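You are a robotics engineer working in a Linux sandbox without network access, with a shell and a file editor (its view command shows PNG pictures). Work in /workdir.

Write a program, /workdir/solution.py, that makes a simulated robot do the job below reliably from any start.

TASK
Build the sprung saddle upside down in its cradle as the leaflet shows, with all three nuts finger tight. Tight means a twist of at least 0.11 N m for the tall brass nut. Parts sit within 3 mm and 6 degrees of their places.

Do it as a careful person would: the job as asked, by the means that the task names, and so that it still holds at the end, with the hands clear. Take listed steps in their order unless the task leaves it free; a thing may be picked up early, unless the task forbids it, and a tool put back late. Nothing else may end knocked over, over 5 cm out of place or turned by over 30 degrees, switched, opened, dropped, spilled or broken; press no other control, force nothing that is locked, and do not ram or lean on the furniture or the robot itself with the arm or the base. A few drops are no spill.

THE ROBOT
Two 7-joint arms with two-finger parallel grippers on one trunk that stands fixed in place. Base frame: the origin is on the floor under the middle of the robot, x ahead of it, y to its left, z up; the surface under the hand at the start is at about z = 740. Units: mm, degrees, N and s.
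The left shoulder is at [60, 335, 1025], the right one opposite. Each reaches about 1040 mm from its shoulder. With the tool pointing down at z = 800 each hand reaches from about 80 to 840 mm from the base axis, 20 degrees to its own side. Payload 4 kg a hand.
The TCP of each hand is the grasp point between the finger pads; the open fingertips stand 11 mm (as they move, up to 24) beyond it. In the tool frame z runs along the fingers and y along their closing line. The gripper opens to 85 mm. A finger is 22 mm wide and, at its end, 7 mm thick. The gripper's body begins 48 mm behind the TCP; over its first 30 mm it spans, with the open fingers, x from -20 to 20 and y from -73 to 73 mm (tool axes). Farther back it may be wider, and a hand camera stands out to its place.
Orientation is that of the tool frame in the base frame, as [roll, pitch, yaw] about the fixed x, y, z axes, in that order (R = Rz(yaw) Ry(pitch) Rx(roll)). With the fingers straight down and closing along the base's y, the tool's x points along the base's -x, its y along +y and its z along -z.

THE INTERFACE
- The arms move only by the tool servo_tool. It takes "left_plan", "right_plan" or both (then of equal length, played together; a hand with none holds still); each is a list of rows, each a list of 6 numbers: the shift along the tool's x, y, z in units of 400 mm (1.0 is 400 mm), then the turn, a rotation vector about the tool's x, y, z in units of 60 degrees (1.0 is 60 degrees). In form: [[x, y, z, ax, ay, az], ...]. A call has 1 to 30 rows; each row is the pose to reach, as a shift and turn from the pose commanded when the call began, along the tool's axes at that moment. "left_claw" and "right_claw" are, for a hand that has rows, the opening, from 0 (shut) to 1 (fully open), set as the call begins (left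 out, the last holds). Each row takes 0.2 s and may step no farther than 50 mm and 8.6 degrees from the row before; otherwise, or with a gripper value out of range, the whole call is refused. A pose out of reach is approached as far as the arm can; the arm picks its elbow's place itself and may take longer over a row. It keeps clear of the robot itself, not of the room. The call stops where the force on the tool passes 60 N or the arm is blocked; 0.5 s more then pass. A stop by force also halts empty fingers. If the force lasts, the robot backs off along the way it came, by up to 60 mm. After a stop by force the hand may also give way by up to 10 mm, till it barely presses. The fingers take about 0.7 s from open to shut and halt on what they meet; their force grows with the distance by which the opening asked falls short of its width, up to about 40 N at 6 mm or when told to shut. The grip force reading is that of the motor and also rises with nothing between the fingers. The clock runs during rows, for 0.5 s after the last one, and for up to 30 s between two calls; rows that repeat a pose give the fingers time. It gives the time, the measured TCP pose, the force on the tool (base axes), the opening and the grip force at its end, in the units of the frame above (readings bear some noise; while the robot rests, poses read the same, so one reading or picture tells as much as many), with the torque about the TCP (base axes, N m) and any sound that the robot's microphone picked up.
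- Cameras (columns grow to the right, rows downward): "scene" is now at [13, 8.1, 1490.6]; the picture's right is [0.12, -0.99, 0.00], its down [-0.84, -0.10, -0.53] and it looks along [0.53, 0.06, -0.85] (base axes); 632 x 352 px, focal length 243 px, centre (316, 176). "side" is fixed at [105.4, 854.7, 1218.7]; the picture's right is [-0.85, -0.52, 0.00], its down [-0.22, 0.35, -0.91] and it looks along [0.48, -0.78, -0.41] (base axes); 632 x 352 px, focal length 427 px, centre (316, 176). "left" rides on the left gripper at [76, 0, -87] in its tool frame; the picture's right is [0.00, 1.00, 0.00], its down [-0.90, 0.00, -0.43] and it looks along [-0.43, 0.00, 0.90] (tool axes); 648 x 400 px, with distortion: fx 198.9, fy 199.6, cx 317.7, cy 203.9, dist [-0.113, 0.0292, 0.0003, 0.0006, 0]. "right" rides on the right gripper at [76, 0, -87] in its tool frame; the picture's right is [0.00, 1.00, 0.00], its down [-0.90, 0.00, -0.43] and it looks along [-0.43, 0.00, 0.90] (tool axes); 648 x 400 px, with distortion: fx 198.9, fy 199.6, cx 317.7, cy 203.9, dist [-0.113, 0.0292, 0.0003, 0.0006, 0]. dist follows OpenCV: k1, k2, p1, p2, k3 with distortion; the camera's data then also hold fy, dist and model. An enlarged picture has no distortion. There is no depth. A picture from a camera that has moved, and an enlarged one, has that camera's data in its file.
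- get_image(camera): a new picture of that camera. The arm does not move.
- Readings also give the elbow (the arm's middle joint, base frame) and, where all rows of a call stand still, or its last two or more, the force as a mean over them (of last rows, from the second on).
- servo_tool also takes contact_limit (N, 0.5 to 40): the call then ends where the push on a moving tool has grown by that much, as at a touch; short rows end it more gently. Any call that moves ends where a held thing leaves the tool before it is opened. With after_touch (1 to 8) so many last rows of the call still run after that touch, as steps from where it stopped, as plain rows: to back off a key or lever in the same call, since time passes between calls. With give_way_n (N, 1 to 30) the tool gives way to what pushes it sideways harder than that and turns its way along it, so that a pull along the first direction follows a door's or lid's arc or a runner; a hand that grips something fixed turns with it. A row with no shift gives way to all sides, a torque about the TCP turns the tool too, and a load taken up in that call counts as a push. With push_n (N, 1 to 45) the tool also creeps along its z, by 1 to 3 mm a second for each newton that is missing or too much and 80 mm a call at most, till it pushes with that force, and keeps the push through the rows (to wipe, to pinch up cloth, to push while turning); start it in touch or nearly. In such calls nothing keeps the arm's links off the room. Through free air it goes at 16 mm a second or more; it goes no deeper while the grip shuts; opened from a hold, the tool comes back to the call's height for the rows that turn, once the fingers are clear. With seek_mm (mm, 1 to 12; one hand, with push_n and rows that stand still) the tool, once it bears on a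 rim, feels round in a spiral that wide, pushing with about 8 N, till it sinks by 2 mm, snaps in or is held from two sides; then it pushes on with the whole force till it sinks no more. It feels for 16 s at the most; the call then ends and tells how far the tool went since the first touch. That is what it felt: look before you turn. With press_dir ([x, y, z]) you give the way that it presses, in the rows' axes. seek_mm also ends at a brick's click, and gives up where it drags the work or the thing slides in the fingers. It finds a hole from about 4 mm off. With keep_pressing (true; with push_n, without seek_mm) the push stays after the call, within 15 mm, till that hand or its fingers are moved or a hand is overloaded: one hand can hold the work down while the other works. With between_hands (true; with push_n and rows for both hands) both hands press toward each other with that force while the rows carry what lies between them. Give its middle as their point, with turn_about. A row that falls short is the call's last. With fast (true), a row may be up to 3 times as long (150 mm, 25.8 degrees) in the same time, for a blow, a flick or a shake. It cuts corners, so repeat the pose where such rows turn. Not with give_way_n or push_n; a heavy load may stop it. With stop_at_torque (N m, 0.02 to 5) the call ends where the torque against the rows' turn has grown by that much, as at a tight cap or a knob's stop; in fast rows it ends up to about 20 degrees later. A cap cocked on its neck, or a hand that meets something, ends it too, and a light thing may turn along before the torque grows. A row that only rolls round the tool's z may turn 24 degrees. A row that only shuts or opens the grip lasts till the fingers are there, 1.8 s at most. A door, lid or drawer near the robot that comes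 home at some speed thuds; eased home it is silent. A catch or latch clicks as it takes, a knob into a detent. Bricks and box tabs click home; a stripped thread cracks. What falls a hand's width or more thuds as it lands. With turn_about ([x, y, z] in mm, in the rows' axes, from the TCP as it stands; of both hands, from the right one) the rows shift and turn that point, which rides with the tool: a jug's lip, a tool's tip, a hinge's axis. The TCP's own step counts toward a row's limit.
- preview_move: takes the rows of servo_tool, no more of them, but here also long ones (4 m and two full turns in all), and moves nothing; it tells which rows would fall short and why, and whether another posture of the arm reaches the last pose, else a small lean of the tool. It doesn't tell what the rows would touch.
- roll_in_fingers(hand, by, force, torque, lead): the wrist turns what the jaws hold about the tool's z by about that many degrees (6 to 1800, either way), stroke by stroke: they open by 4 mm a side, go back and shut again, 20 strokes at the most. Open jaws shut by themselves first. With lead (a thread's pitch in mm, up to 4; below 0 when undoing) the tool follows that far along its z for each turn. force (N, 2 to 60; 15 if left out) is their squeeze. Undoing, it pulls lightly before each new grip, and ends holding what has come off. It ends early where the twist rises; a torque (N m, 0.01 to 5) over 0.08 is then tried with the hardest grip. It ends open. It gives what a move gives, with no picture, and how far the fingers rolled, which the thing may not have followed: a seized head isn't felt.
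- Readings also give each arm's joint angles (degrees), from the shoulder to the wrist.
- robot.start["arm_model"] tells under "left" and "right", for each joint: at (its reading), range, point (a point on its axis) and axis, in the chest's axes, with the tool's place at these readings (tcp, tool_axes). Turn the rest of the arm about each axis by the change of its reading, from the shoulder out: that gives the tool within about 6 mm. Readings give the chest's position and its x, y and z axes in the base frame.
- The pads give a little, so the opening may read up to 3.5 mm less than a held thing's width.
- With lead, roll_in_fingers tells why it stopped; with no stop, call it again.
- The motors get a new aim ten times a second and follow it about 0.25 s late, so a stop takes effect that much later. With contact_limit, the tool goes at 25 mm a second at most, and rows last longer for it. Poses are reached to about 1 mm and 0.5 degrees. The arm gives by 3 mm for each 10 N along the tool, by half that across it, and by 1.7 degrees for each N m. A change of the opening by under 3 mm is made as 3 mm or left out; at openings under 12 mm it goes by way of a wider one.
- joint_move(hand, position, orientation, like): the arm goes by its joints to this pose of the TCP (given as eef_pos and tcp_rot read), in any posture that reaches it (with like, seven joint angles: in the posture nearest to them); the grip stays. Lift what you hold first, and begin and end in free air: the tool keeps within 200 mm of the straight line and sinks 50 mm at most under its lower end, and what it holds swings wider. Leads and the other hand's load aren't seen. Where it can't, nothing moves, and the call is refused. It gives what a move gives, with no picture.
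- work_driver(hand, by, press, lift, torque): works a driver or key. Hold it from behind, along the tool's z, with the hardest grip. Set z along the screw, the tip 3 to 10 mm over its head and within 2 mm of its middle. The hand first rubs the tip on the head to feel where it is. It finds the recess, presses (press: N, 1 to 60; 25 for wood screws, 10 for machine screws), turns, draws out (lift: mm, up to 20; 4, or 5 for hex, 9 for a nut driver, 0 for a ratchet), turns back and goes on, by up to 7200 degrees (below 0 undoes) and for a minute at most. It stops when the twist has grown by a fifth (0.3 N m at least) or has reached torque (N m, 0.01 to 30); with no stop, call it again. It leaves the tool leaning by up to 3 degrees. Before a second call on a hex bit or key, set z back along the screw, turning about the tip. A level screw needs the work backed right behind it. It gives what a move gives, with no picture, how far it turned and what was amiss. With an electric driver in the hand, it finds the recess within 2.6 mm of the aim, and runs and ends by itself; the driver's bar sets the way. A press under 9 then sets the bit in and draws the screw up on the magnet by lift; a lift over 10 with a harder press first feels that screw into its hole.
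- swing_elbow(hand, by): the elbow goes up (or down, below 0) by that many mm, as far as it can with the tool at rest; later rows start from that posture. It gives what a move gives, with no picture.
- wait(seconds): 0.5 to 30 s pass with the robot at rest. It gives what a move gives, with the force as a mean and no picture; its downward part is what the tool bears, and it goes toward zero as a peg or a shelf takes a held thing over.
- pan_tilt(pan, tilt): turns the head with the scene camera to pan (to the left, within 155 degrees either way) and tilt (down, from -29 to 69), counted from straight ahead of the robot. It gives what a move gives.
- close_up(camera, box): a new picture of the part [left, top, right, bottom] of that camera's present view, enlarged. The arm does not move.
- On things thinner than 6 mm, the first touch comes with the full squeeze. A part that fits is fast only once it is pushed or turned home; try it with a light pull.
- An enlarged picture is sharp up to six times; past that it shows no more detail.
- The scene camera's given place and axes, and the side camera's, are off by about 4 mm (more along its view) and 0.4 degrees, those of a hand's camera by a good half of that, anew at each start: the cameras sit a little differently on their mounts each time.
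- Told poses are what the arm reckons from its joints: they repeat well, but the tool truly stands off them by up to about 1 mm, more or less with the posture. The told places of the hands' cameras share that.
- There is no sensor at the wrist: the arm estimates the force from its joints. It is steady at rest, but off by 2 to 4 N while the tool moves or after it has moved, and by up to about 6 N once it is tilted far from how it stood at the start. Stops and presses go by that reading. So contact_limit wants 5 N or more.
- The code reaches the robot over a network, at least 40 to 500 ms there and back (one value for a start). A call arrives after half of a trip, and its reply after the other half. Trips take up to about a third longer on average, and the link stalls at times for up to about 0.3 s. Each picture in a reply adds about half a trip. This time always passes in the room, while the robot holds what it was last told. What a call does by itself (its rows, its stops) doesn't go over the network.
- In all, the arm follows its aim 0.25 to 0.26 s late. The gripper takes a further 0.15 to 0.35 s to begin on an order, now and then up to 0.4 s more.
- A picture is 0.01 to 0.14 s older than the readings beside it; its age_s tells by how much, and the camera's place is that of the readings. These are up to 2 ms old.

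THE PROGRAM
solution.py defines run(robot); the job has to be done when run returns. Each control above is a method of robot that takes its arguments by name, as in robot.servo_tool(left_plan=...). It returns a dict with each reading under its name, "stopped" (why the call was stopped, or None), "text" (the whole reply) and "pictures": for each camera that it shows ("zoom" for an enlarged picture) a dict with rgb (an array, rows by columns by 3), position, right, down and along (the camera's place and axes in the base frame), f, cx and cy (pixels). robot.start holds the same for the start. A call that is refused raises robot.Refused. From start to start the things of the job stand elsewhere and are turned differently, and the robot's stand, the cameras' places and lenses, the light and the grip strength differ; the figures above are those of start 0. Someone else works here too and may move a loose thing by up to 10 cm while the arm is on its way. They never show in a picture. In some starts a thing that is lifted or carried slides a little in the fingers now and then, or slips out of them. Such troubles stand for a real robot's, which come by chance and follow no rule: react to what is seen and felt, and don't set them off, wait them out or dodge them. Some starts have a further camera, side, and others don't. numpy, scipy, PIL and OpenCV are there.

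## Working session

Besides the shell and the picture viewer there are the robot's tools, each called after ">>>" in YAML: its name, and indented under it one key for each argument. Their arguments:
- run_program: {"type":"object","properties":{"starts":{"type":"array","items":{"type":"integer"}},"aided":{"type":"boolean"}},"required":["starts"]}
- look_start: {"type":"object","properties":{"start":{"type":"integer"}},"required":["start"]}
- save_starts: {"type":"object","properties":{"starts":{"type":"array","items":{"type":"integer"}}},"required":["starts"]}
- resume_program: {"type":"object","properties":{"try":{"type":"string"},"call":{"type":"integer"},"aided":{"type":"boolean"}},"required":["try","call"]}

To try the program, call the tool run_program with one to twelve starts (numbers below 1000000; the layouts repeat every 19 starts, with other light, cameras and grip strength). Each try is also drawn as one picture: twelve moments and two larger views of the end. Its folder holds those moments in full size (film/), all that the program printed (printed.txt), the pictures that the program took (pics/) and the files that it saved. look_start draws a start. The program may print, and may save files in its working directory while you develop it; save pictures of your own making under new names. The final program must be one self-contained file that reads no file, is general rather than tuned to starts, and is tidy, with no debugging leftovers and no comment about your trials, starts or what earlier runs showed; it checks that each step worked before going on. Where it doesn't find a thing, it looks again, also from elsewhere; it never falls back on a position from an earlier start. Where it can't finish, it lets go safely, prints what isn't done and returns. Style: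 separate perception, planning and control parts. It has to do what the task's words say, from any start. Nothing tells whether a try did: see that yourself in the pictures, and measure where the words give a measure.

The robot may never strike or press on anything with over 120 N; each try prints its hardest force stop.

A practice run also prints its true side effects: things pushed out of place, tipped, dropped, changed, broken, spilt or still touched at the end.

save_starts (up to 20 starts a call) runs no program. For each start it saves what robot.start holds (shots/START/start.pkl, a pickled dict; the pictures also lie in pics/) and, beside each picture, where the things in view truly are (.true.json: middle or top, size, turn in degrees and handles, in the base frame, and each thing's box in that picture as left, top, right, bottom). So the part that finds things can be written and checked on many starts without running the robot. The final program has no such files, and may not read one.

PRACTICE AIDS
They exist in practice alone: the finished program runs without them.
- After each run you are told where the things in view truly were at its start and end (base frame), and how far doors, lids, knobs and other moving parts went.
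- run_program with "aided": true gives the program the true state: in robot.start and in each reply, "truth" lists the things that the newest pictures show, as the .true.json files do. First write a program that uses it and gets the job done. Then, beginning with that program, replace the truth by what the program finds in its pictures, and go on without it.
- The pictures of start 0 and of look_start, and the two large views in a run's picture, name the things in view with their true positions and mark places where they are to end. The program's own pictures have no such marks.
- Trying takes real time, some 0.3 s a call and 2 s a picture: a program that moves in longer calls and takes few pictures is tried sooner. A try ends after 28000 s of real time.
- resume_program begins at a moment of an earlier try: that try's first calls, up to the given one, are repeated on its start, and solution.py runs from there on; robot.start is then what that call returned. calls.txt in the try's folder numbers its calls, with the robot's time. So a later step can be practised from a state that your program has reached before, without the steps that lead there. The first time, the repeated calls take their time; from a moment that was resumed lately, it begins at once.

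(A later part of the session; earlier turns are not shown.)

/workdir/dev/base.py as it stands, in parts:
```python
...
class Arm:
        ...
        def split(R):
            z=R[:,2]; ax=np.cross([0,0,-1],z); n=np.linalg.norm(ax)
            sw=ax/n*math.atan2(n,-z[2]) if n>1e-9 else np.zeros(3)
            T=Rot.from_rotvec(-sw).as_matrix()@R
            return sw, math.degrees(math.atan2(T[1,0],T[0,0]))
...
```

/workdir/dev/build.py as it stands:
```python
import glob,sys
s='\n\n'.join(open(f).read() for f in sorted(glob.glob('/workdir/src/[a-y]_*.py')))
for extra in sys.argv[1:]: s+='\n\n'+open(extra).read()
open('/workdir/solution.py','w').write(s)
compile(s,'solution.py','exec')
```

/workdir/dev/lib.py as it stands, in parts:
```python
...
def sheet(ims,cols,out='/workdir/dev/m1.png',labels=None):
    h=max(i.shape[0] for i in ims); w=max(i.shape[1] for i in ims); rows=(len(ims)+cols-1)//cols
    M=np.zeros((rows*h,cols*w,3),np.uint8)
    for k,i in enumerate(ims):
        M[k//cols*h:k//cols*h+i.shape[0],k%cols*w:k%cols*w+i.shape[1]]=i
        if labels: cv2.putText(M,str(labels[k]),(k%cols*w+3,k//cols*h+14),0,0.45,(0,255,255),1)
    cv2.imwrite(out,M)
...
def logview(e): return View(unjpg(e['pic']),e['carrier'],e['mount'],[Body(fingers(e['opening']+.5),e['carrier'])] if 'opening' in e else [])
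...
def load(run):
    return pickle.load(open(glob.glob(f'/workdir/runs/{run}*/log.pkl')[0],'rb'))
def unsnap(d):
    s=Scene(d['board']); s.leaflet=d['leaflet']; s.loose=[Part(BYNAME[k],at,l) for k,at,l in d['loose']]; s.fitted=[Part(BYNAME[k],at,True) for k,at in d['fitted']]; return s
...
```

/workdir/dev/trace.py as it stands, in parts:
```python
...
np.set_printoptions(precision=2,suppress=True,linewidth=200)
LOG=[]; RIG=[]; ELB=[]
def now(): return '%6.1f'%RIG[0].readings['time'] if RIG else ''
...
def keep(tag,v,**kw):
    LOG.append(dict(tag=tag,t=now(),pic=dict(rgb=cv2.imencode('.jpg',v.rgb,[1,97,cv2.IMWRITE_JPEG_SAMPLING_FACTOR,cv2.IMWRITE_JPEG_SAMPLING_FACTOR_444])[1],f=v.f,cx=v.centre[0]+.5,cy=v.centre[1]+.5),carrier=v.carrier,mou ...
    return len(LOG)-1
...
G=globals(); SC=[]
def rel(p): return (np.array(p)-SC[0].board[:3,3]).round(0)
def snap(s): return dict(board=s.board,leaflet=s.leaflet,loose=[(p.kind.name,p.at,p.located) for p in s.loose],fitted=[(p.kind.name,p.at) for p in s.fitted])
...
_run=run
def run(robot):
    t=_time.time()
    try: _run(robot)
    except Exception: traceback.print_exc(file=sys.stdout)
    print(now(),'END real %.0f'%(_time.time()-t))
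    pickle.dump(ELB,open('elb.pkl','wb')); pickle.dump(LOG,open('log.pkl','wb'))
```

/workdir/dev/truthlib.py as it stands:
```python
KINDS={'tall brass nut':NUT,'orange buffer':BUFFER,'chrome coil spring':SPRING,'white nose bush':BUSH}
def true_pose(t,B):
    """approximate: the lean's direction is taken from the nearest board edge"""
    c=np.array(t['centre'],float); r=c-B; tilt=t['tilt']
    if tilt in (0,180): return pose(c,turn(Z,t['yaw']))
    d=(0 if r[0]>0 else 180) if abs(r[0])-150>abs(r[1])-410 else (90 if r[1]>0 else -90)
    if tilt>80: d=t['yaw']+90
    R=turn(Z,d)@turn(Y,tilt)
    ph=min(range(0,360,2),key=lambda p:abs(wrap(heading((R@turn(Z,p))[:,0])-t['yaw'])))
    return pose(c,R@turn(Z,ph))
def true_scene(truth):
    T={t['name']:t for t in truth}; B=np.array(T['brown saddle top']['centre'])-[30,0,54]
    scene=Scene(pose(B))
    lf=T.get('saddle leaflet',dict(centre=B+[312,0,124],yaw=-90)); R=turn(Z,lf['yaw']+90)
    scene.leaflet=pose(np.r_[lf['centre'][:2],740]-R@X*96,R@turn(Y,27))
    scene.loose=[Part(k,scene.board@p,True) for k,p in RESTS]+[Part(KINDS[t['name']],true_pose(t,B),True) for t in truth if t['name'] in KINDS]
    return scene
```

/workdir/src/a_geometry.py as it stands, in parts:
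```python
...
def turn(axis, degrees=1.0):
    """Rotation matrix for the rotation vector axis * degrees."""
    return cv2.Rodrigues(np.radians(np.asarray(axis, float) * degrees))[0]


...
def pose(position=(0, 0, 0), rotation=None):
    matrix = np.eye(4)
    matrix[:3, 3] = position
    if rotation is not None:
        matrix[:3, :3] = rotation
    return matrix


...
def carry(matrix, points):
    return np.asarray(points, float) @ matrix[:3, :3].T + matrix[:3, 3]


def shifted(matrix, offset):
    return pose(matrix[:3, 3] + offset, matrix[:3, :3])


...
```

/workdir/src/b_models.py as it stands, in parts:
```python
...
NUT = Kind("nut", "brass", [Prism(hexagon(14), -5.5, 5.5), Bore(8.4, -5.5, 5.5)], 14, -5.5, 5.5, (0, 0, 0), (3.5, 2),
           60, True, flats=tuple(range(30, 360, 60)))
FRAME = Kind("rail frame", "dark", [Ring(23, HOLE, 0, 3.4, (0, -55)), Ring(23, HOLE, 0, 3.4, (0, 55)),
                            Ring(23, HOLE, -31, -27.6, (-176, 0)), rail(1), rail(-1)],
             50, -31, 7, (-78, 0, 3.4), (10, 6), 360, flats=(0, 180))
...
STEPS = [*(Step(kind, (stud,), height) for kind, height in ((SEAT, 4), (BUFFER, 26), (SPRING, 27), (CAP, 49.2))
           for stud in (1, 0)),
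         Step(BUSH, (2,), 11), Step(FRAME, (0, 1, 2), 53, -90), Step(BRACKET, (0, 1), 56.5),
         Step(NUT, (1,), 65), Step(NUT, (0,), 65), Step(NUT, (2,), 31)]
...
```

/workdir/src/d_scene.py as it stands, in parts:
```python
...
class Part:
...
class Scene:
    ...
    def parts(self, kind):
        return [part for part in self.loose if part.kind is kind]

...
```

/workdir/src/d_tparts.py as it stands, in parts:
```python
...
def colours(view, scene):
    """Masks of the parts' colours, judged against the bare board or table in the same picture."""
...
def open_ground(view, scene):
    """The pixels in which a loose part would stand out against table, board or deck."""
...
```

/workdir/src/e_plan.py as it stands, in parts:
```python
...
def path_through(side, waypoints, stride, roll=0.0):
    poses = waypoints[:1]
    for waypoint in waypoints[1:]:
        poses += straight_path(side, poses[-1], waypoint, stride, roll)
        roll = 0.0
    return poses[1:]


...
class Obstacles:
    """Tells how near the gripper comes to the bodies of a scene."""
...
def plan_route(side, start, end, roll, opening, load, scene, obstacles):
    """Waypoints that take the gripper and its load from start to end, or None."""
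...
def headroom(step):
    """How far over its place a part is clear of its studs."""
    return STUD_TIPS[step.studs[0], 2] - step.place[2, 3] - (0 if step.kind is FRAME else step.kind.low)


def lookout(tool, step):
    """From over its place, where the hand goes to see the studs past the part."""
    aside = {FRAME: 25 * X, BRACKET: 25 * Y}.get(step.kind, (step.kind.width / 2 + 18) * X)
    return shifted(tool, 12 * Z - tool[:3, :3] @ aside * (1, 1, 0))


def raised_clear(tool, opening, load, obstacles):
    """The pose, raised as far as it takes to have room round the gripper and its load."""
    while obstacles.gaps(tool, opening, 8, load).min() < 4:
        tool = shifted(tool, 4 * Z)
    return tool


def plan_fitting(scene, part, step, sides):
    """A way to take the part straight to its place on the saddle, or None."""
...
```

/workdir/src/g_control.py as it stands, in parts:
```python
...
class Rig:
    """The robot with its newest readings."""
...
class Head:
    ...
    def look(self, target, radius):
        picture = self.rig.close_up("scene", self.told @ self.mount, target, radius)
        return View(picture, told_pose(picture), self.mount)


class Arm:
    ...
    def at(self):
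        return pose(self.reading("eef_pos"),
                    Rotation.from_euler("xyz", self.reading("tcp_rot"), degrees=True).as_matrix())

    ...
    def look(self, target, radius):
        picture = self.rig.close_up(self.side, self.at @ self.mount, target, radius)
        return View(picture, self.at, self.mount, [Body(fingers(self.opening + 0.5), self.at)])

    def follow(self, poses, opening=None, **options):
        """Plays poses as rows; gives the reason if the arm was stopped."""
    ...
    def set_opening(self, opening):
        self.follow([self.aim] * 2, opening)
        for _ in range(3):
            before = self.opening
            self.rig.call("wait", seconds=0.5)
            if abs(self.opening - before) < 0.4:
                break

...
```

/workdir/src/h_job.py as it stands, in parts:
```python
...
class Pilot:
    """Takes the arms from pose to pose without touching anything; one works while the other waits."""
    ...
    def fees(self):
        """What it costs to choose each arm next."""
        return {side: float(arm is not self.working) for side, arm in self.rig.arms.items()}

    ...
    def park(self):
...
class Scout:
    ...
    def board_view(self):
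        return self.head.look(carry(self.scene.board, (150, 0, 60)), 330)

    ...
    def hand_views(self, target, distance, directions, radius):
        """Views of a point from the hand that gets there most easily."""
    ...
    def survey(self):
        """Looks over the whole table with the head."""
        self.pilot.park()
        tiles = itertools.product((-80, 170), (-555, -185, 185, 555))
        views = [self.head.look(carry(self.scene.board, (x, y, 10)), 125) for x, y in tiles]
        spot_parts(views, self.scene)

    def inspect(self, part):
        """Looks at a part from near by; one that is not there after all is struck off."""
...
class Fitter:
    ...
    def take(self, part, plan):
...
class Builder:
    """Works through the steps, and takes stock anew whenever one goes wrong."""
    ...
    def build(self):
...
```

```bash
cd /workdir/dev; sed -n 13p ../runs/020_start0/printed.txt; grep -m1 'spot ' ../runs/020_start23/printed.txt; cat > t14.py <<'E'
exec(open('/workdir/dev/lib.py').read())
run=sys.argv[1]; L=load(run); i0=[i for i,e in enumerate(L) if e['tag']=='spot'][0] if len(sys.argv)<3 else int(sys.argv[2])
s=unsnap(L[i0]['scene']); ims=[]
for e in L[i0:i0+8]:
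    v=logview(e); m=colours(v,s); g=open_ground(v,s)
    im=v.rgb[:,:,::-1].copy(); im[m['brass']&g]=(255,0,255); im[m['chrome']&g]=(255,255,0)
    ims.append(cv2.resize(np.vstack([v.rgb[:,:,::-1],im]),None,fx=.62,fy=.62,interpolation=cv2.INTER_AREA))
sheet(ims,4)
E
python3 t14.py 020_start0
```

```text
  56.7 spot seat[  30. -210.   16.] seat[ 100. -210.   16.] cap[  30. -285.   16.] cap[ 100. -285.   16.] frame[ 63. 245.  44.] bracket[-20. 385.  12.] spring[ -83. -475.   14.] spring[218. 663.  12.] buffer[-125. -262.   18.] buffer[-137.  -38.   18.] bush[ 116. -460.    2.] nut[ 83. 697.  -2.] nut[ 75. 667.  -2.] nut[ 75. 705.  -2.] # 12
  67.2 spot seat[  30. -210.   16.] seat[ 100. -210.   16.] cap[  30. -285.   15.] cap[ 100. -285.   15.] frame[ 63. 245.  44.] bracket[-20. 385.  12.] spring[ -34. -446.   14.] spring[-117. -162.   23.] buffer[ -62. -222.   18.] buffer[ 150. -345.   11.] bush[-118. -101.   11.] nut[-106. -247.    6.] nut[ -47. -312.    6.] nut[ 292. -283.   -4.] # 12
```

View /workdir/dev/m1.png

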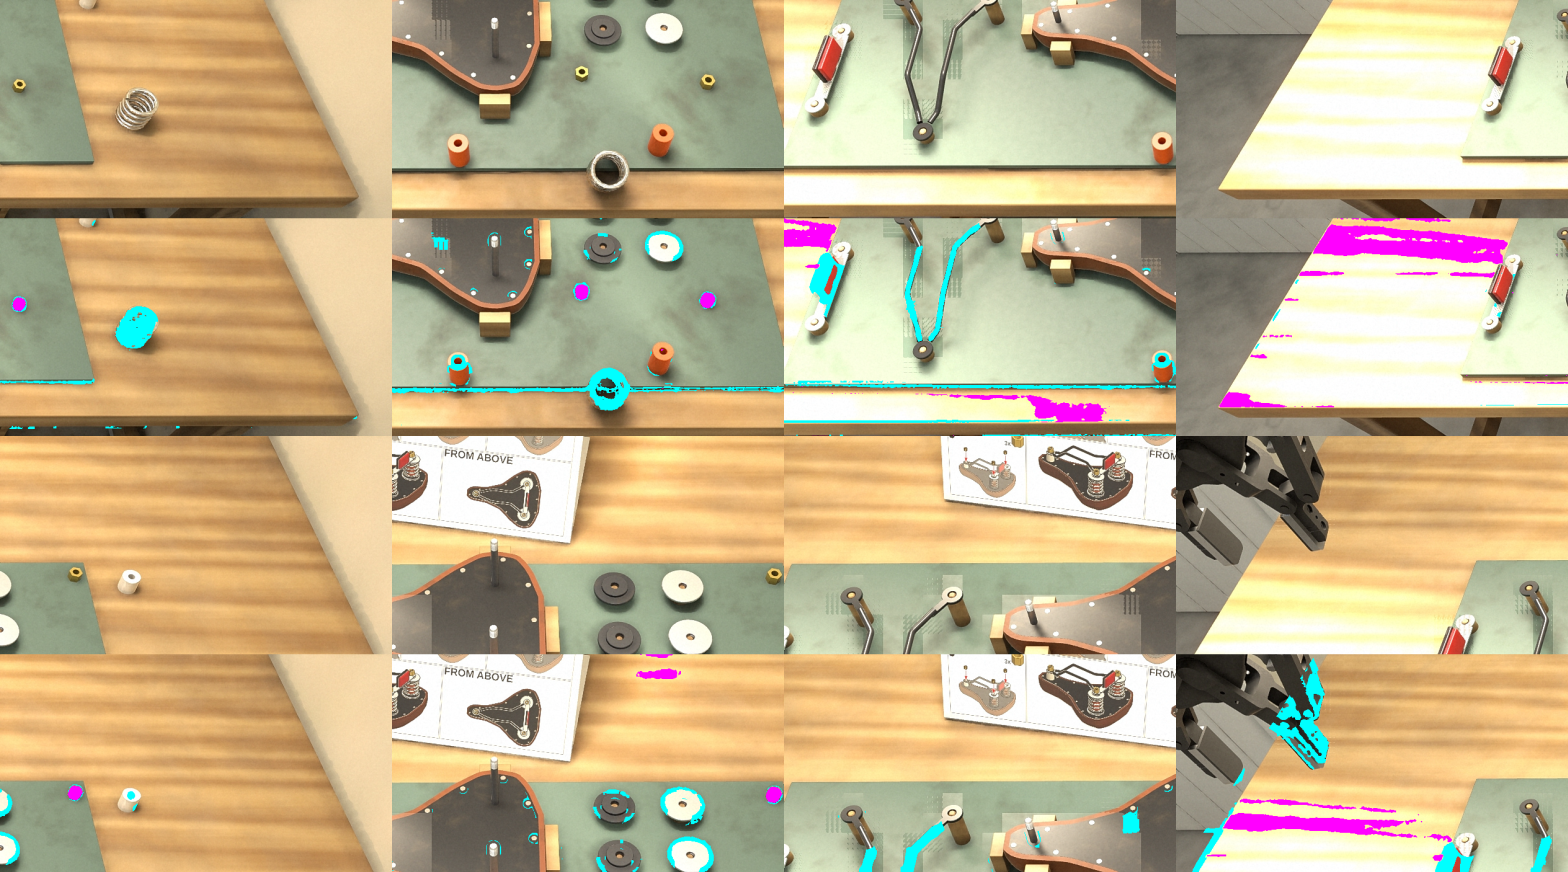

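```bash
cd /workdir; grep -n 'locate nut\|HITCH\|spot \|plan_.*nut' runs/020_start23/printed.txt | cut -c1-210 | head -20; echo; grep -n 'locate nut\|HITCH\|plan_.*nut' runs/020_start10/printed.txt | cut -c1-210 | head -12; cat dev/truthlib.py; python3 - <<'E'
import pickle,glob,numpy as np
for f in sorted(glob.glob('/workdir/runs/020_start*/elb.pkl')):
    E=pickle.load(open(f,'rb')); out=[]
    for side in('left','right'):
        A=np.array([e[3:6] for e in E if e[1]==side]); out.append((side,A.min(0).round().tolist(),A.max(0).round().tolist()))
    print(f.split('/')[-2],out)
E
```

```text
14:  67.2 spot seat[  30. -210.   16.] seat[ 100. -210.   16.] cap[  30. -285.   15.] cap[ 100. -285.   15.] frame[ 63. 245.  44.] bracket[-20. 385.  12.] spring[ -34. -446.   14.] spring[-117. -162.   23.] buf
30: 165.3   locate nut 0.57 [-107. -247.    5.] moved [-0.25 -0.07 -0.71] tilt 0 colour [0.98, 0.93] | true [-0.37 -0.33 -0.55] tilt 0 # 32
83: 462.4 HITCH nose bush on the nose stud the left arm stopped: stopped in row 7 (left hand): the held thing left the tool; the commanded pose is now the measured one [-79. -34. 112.] w 0.0
88: 481.0 spot frame[ 63. 245.  44.] bracket[-20. 385.  12.] bush[-131.  -74.   11.] nut[-107. -247.    6.] nut[ -47. -312.    6.] nut[ 293. -283.   -4.] # 77
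112: 616.5   locate nut 0.57 [-106. -247.    5.] moved [ 0.35 -0.1  -0.69] tilt 0 colour [0.98, 0.93] | true [-0.57 -0.35 -0.57] tilt 0 # 104
113: 616.5 -- plan_fitting nut on the far rear stud [-106. -247.    5.] right cost 2.8 lean 0/0 drop 0 to [ 85. -78. 133.]
128: 867.1   locate nut 0.62 [ -48. -311.    5.] moved [-0.64  0.53 -0.82] tilt 0 colour [0.99, 0.95] | true [-0.28 -0.47 -0.44] tilt 0 # 115
129: 867.1 -- plan_fitting nut on the near rear stud [ -48. -311.    5.] right cost 2.8 lean 0/0 drop 0 to [-25. -78. 133.]
144:1109.5 spot  # 126
145:1109.5 spot  # 134
146:1124.0 spot  # 142
147:1131.4 spot  # 143
148:1134.5 spot  # 144
149:1137.2 spot  # 145
150:1143.6 spot  # 146
151:1146.1 spot  # 147
152:1151.8 spot  # 148
153:1154.5 spot  # 149
154:1158.1 spot  # 150
155:1160.8 spot  # 151

58: 292.6 HITCH coil spring on the near rear stud the right arm stopped: stopped in row 5 (right hand): the held thing left the tool; the commanded pose is now the measured one [  89. -467.   60.] w 0.0
73: 365.6   locate nut 0.66 [ -33. -331.    5.] moved [ 0.13 -0.21 -0.59] tilt 0 colour [0.99, 0.94] | true [-0.14  0.46 -0.71] tilt 0 # 73
83: 421.1   locate nut 0.62 [ 164. -314.   -3.] moved [-0.33  0.46 -0.92] tilt 90 colour [1.0, 0.98] | true [-0.14  0.72  0.12] tilt 90 # 80
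113: 571.8 -- plan_fitting nut on the far rear stud [ -33. -331.    5.] right cost 3.7 lean 0/0 drop 0 to [ 85. -78. 133.]
116: 588.3 HITCH nut on the far rear stud the fingers did not close on the nut [ -33. -331.   26.] w 0.0
121: 606.7   locate nut 0.64 [ -95. -201.    5.] moved [ 0.57 -0.43 -0.71] tilt 0 colour [0.98, 0.93] | true [-0.42  0.34 -0.53] tilt 0 # 116
122: 606.7 -- plan_fitting nut on the far rear stud [ -95. -201.    5.] right cost 2.8 lean 0/0 drop 0 to [ 85. -78. 133.]
138: 867.4   locate nut 0.70 [-104. -326.    5.] moved [-0.04 -0.07 -0.34] tilt 0 colour [0.98, 0.95] | true [-0.06  0.54 -0.9 ] tilt 0 # 127
139: 867.4 -- plan_fitting nut on the near rear stud [-104. -326.    5.] right cost 2.7 lean 0/0 drop 0 to [-25. -78. 133.]
154:1103.4   locate nut 0.63 [ 163. -313.   -3.] moved [ 0.42  0.55 -0.69] tilt 90 colour [0.99, 0.99] | true [-0.09  0.69 -0.04] tilt 90 # 138
155:1103.4 -- plan_standing nut on the nose stud [ 163. -313.   -3.] None
157:1103.4 HITCH nut on the nose stud the fingers cannot get at the nut [ 171. -420.  132.] w 49.9
KINDS={'tall brass nut':NUT,'orange buffer':BUFFER,'chrome coil spring':SPRING,'white nose bush':BUSH}
def true_pose(t,B):
    """approximate: the lean's direction is taken from the nearest board edge"""
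    c=np.array(t['centre'],float); r=c-B; tilt=t['tilt']
    if tilt in (0,180): return pose(c,turn(Z,t['yaw']))
    d=(0 if r[0]>0 else 180) if abs(r[0])-150>abs(r[1])-410 else (90 if r[1]>0 else -90)
    if tilt>80: d=t['yaw']+90
    R=turn(Z,d)@turn(Y,tilt)
    ph=min(range(0,360,2),key=lambda p:abs(wrap(heading((R@turn(Z,p))[:,0])-t['yaw'])))
    return pose(c,R@turn(Z,ph))
def true_scene(truth):
    T={t['name']:t for t in truth}; B=np.array(T['brown saddle top']['centre'])-[30,0,54]
    scene=Scene(pose(B))
    lf=T.get('saddle leaflet',dict(centre=B+[312,0,124],yaw=-90)); R=turn(Z,lf['yaw']+90)
    scene.leaflet=pose(np.r_[lf['centre'][:2],740]-R@X*96,R@turn(Y,27))
    scene.loose=[Part(k,scene.board@p,True) for k,p in RESTS]+[Part(KINDS[t['name']],true_pose(t,B),True) for t in truth if t['name'] in KINDS]
    return scene
020_start0 [('left', [62.0, 116.0, 1145.0], [436.0, 522.0, 1446.0]), ('right', [63.0, -379.0, 1229.0], [385.0, -82.0, 1446.0])]
020_start1 [('left', [64.0, 161.0, 1366.0], [279.0, 383.0, 1446.0]), ('right', [62.0, -485.0, 1232.0], [419.0, -13.0, 1446.0])]
020_start10 [('left', [65.0, 129.0, 1295.0], [340.0, 367.0, 1446.0]), ('right', [63.0, -406.0, 1205.0], [410.0, -63.0, 1446.0])]
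020_start12 [('left', [61.0, 173.0, 1316.0], [325.0, 337.0, 1446.0]), ('right', [63.0, -432.0, 1169.0], [356.0, 2.0, 1446.0])]
020_start19 [('left', [62.0, 118.0, 1262.0], [371.0, 399.0, 1446.0]), ('right', [62.0, -452.0, 1188.0], [439.0, -76.0, 1446.0])]
020_start2 [('left', [62.0, 97.0, 1262.0], [388.0, 394.0, 1446.0]), ('right', [63.0, -541.0, 1201.0], [440.0, -25.0, 1446.0])]
020_start23 [('left', [63.0, 123.0, 1297.0], [379.0, 438.0, 1446.0]), ('right', [63.0, -483.0, 1277.0], [386.0, -71.0, 1446.0])]
020_start3 [('left', [64.0, 155.0, 1302.0], [324.0, 392.0, 1446.0]), ('right', [63.0, -451.0, 1202.0], [425.0, -20.0, 1446.0])]
020_start5 [('left', [64.0, 129.0, 1345.0], [294.0, 336.0, 1446.0]), ('right', [61.0, -350.0, 1339.0], [339.0, -210.0, 1446.0])]
020_start6 [('left', [-79.0, 91.0, 1288.0], [377.0, 425.0, 1446.0]), ('right', [63.0, -395.0, 1263.0], [407.0, -57.0, 1446.0])]
020_start7 [('left', [64.0, 104.0, 1162.0], [407.0, 346.0, 1446.0]), ('right', [62.0, -494.0, 1245.0], [408.0, -32.0, 1446.0])]
020_start9 [('left', [65.0, 132.0, 1342.0], [298.0, 336.0, 1446.0]), ('right', [63.0, -393.0, 1350.0], [326.0, -241.0, 1446.0])]
```

```bash
cd /workdir/dev; python3 - <<'E'
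s=open('trace.py').read()
s=s.replace("LOG=[]; RIG=[]; ELB=[]","""LOG=[]; RIG=[]; ELB=[]; TXT=[]; _print=print
def print(*a,**k): TXT.append(' '.join(map(str,a)))""")
s=s.replace("except Exception: traceback.print_exc(file=sys.stdout)","except Exception: print(traceback.format_exc()); _print(TXT[-1][-300:])")
s=s.replace("    pickle.dump(ELB","    _print(TXT[-2][:200],TXT[-1]); open('trace.txt','w').write('\\n'.join(TXT)+'\\n')\n    pickle.dump(ELB")
s=s.replace("try: _run(robot)","try: (G.get('dev_run') or _run)(robot)")
s=s.replace("**kw))\n","truth=RIG[0].readings.get('truth'),**kw))\n")
open('trace.py','w').write(s)
E
cat > x_data.py <<'E'
def dev_run(robot):
    rng=np.random.default_rng(int(abs(robot.start['left_eef_pos'][0]*1000+robot.start['right_eef_pos'][1]*77))%100000)
    mode=rng.integers(4); print('MODE',mode)
    upto={0:0,1:0,2:9,3:10}[mode]
    todo=list(STEPS[:upto]); b=Builder(Pilot(Rig(robot)),todo); b.MOST_TRIES=5
    try: b.build()
    except Stuck as e: print('stuck',e)
    sc=b.scene; b.scout.survey()
    steps={0:[0,1,6,7,9,10],1:[6,0,7,1,10,9],2:[9,10,11],3:[10,11,12,13]}[mode]; known=set()
    dropped=[]
    for k in steps:
        step=STEPS[k]; kind=step.kind
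        try:
            cands=[p for p in sc.parts(kind) if p not in dropped]
            if not cands: continue
            part=cands[0]
            if not part.located: b.scout.inspect(part)
            if part not in sc.loose: continue
            plan=plan_fitting(sc,part,step,b.pilot.fees())
            if not plan: continue
            was=[t['centre'] for t in b.pilot.rig.readings['truth'] if kind.name.split()[-1] in t['name']]
            try:
                hold=b.fitter.take(part,plan); arm=hold.arm; ob=Obstacles(sc)
                post=raised_clear(lookout(shifted(plan.put,Z*((2 if kind is NUT else headroom(step))-plan.drop)),step),hold.opening,hold.load,ob)
                route=plan_route(arm.side,arm.at,post,arm.roll,arm.opening,hold.load,sc,ob)
                poses=path_through(arm.side,[arm.aim,*route],22,arm.roll); n=int(rng.integers(1,len(poses)))
                if not arm.follow(poses[:n]): arm.follow((poses[n:]+poses[-1:]*4)[:4],kind.width+14)
            except Hitch as h: print('hitch',h)
            arm=b.pilot.working; arm.set_opening(kind.width+20); b.fitter.hold=None; where=arm.at[:3,3]
            if part in sc.loose: sc.loose.remove(part)
            b.pilot.park()
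            V=[b.scout.head.look(carry(sc.board,(x,y,10)),125) for x,y in itertools.product((-80,170),(-555,-185,185,555))]
            v=b.scout.board_view(); T=[t for t in b.pilot.rig.readings['truth'] if kind.name.split()[-1] in t['name']]
            others=[p.at[:3,3] for p in sc.loose+sc.fitted if p.kind is kind]
            T=[t for t in T if all(np.linalg.norm(np.array(t['centre'])-o)>9 for o in others)]
            if not T: print('lost',kind.name); continue
            t=T[0]; c=np.array(t['centre'],float); st=snap(sc); hands=[a.at for a in b.pilot.rig.arms.values()]
            i=[keep('dsurvey',x,scene=st,kind_=kind.name,t_=t,where=where,hands=hands) for x in V+[v]][0]
            p=Part(kind,pose(c)@pose(-kind.middle,None)); 
            if kind.keyed: p.at=pose(c,turn(Z,t['yaw']+(0 if kind is FRAME else 0)))@pose(-kind.middle)
            sc.loose.append(p); dropped.append(p)
            H=b.scout.hand_views(c,240+(kind.radius-25 if kind.keyed else 0),[(25,22),(5,-22)],max(50,kind.radius+25))
            j=[keep('dlocate',x,scene=st,kind_=kind.name,t_=t,where=where) for x in H]
            print(now(),'DROP',kind.name,'from',rel(where),'to',rel(c),t['tilt'],t['yaw'],'#',i,j)
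        except Hitch as h: print('hitch2',h)
E
python3 build.py trace.py x_data.py; tail -12 trace.py
```

```text
@after(Builder,'recover')
def _(r,self,step,h): print(now(),'TRUTH',[(rel(t['centre']).tolist(),t['tilt'],t['yaw']) for t in self.pilot.rig.readings.get('truth',[]) if step.kind.name.split()[-1] in t['name'] and (step.kind is not SPRING or 'coil' in t['name'])])
@after(Scout,'track_board')
def _(r,self): print(now(),'TRUTH ALL',[(t['name'].split()[-1],rel(t['centre']).astype(int).tolist(),t['tilt']) for t in self.rig.readings.get('truth',[])])
_run=run
def run(robot):
    t=_time.time()
    try: (G.get('dev_run') or _run)(robot)
    except Exception: print(traceback.format_exc()); _print(TXT[-1][-300:])
    print(now(),'END real %.0f'%(_time.time()-t))
    _print(TXT[-2][:200],TXT[-1]); open('trace.txt','w').write('\n'.join(TXT)+'\n')
    pickle.dump(ELB,open('elb.pkl','wb')); pickle.dump(LOG,open('log.pkl','wb'))
```

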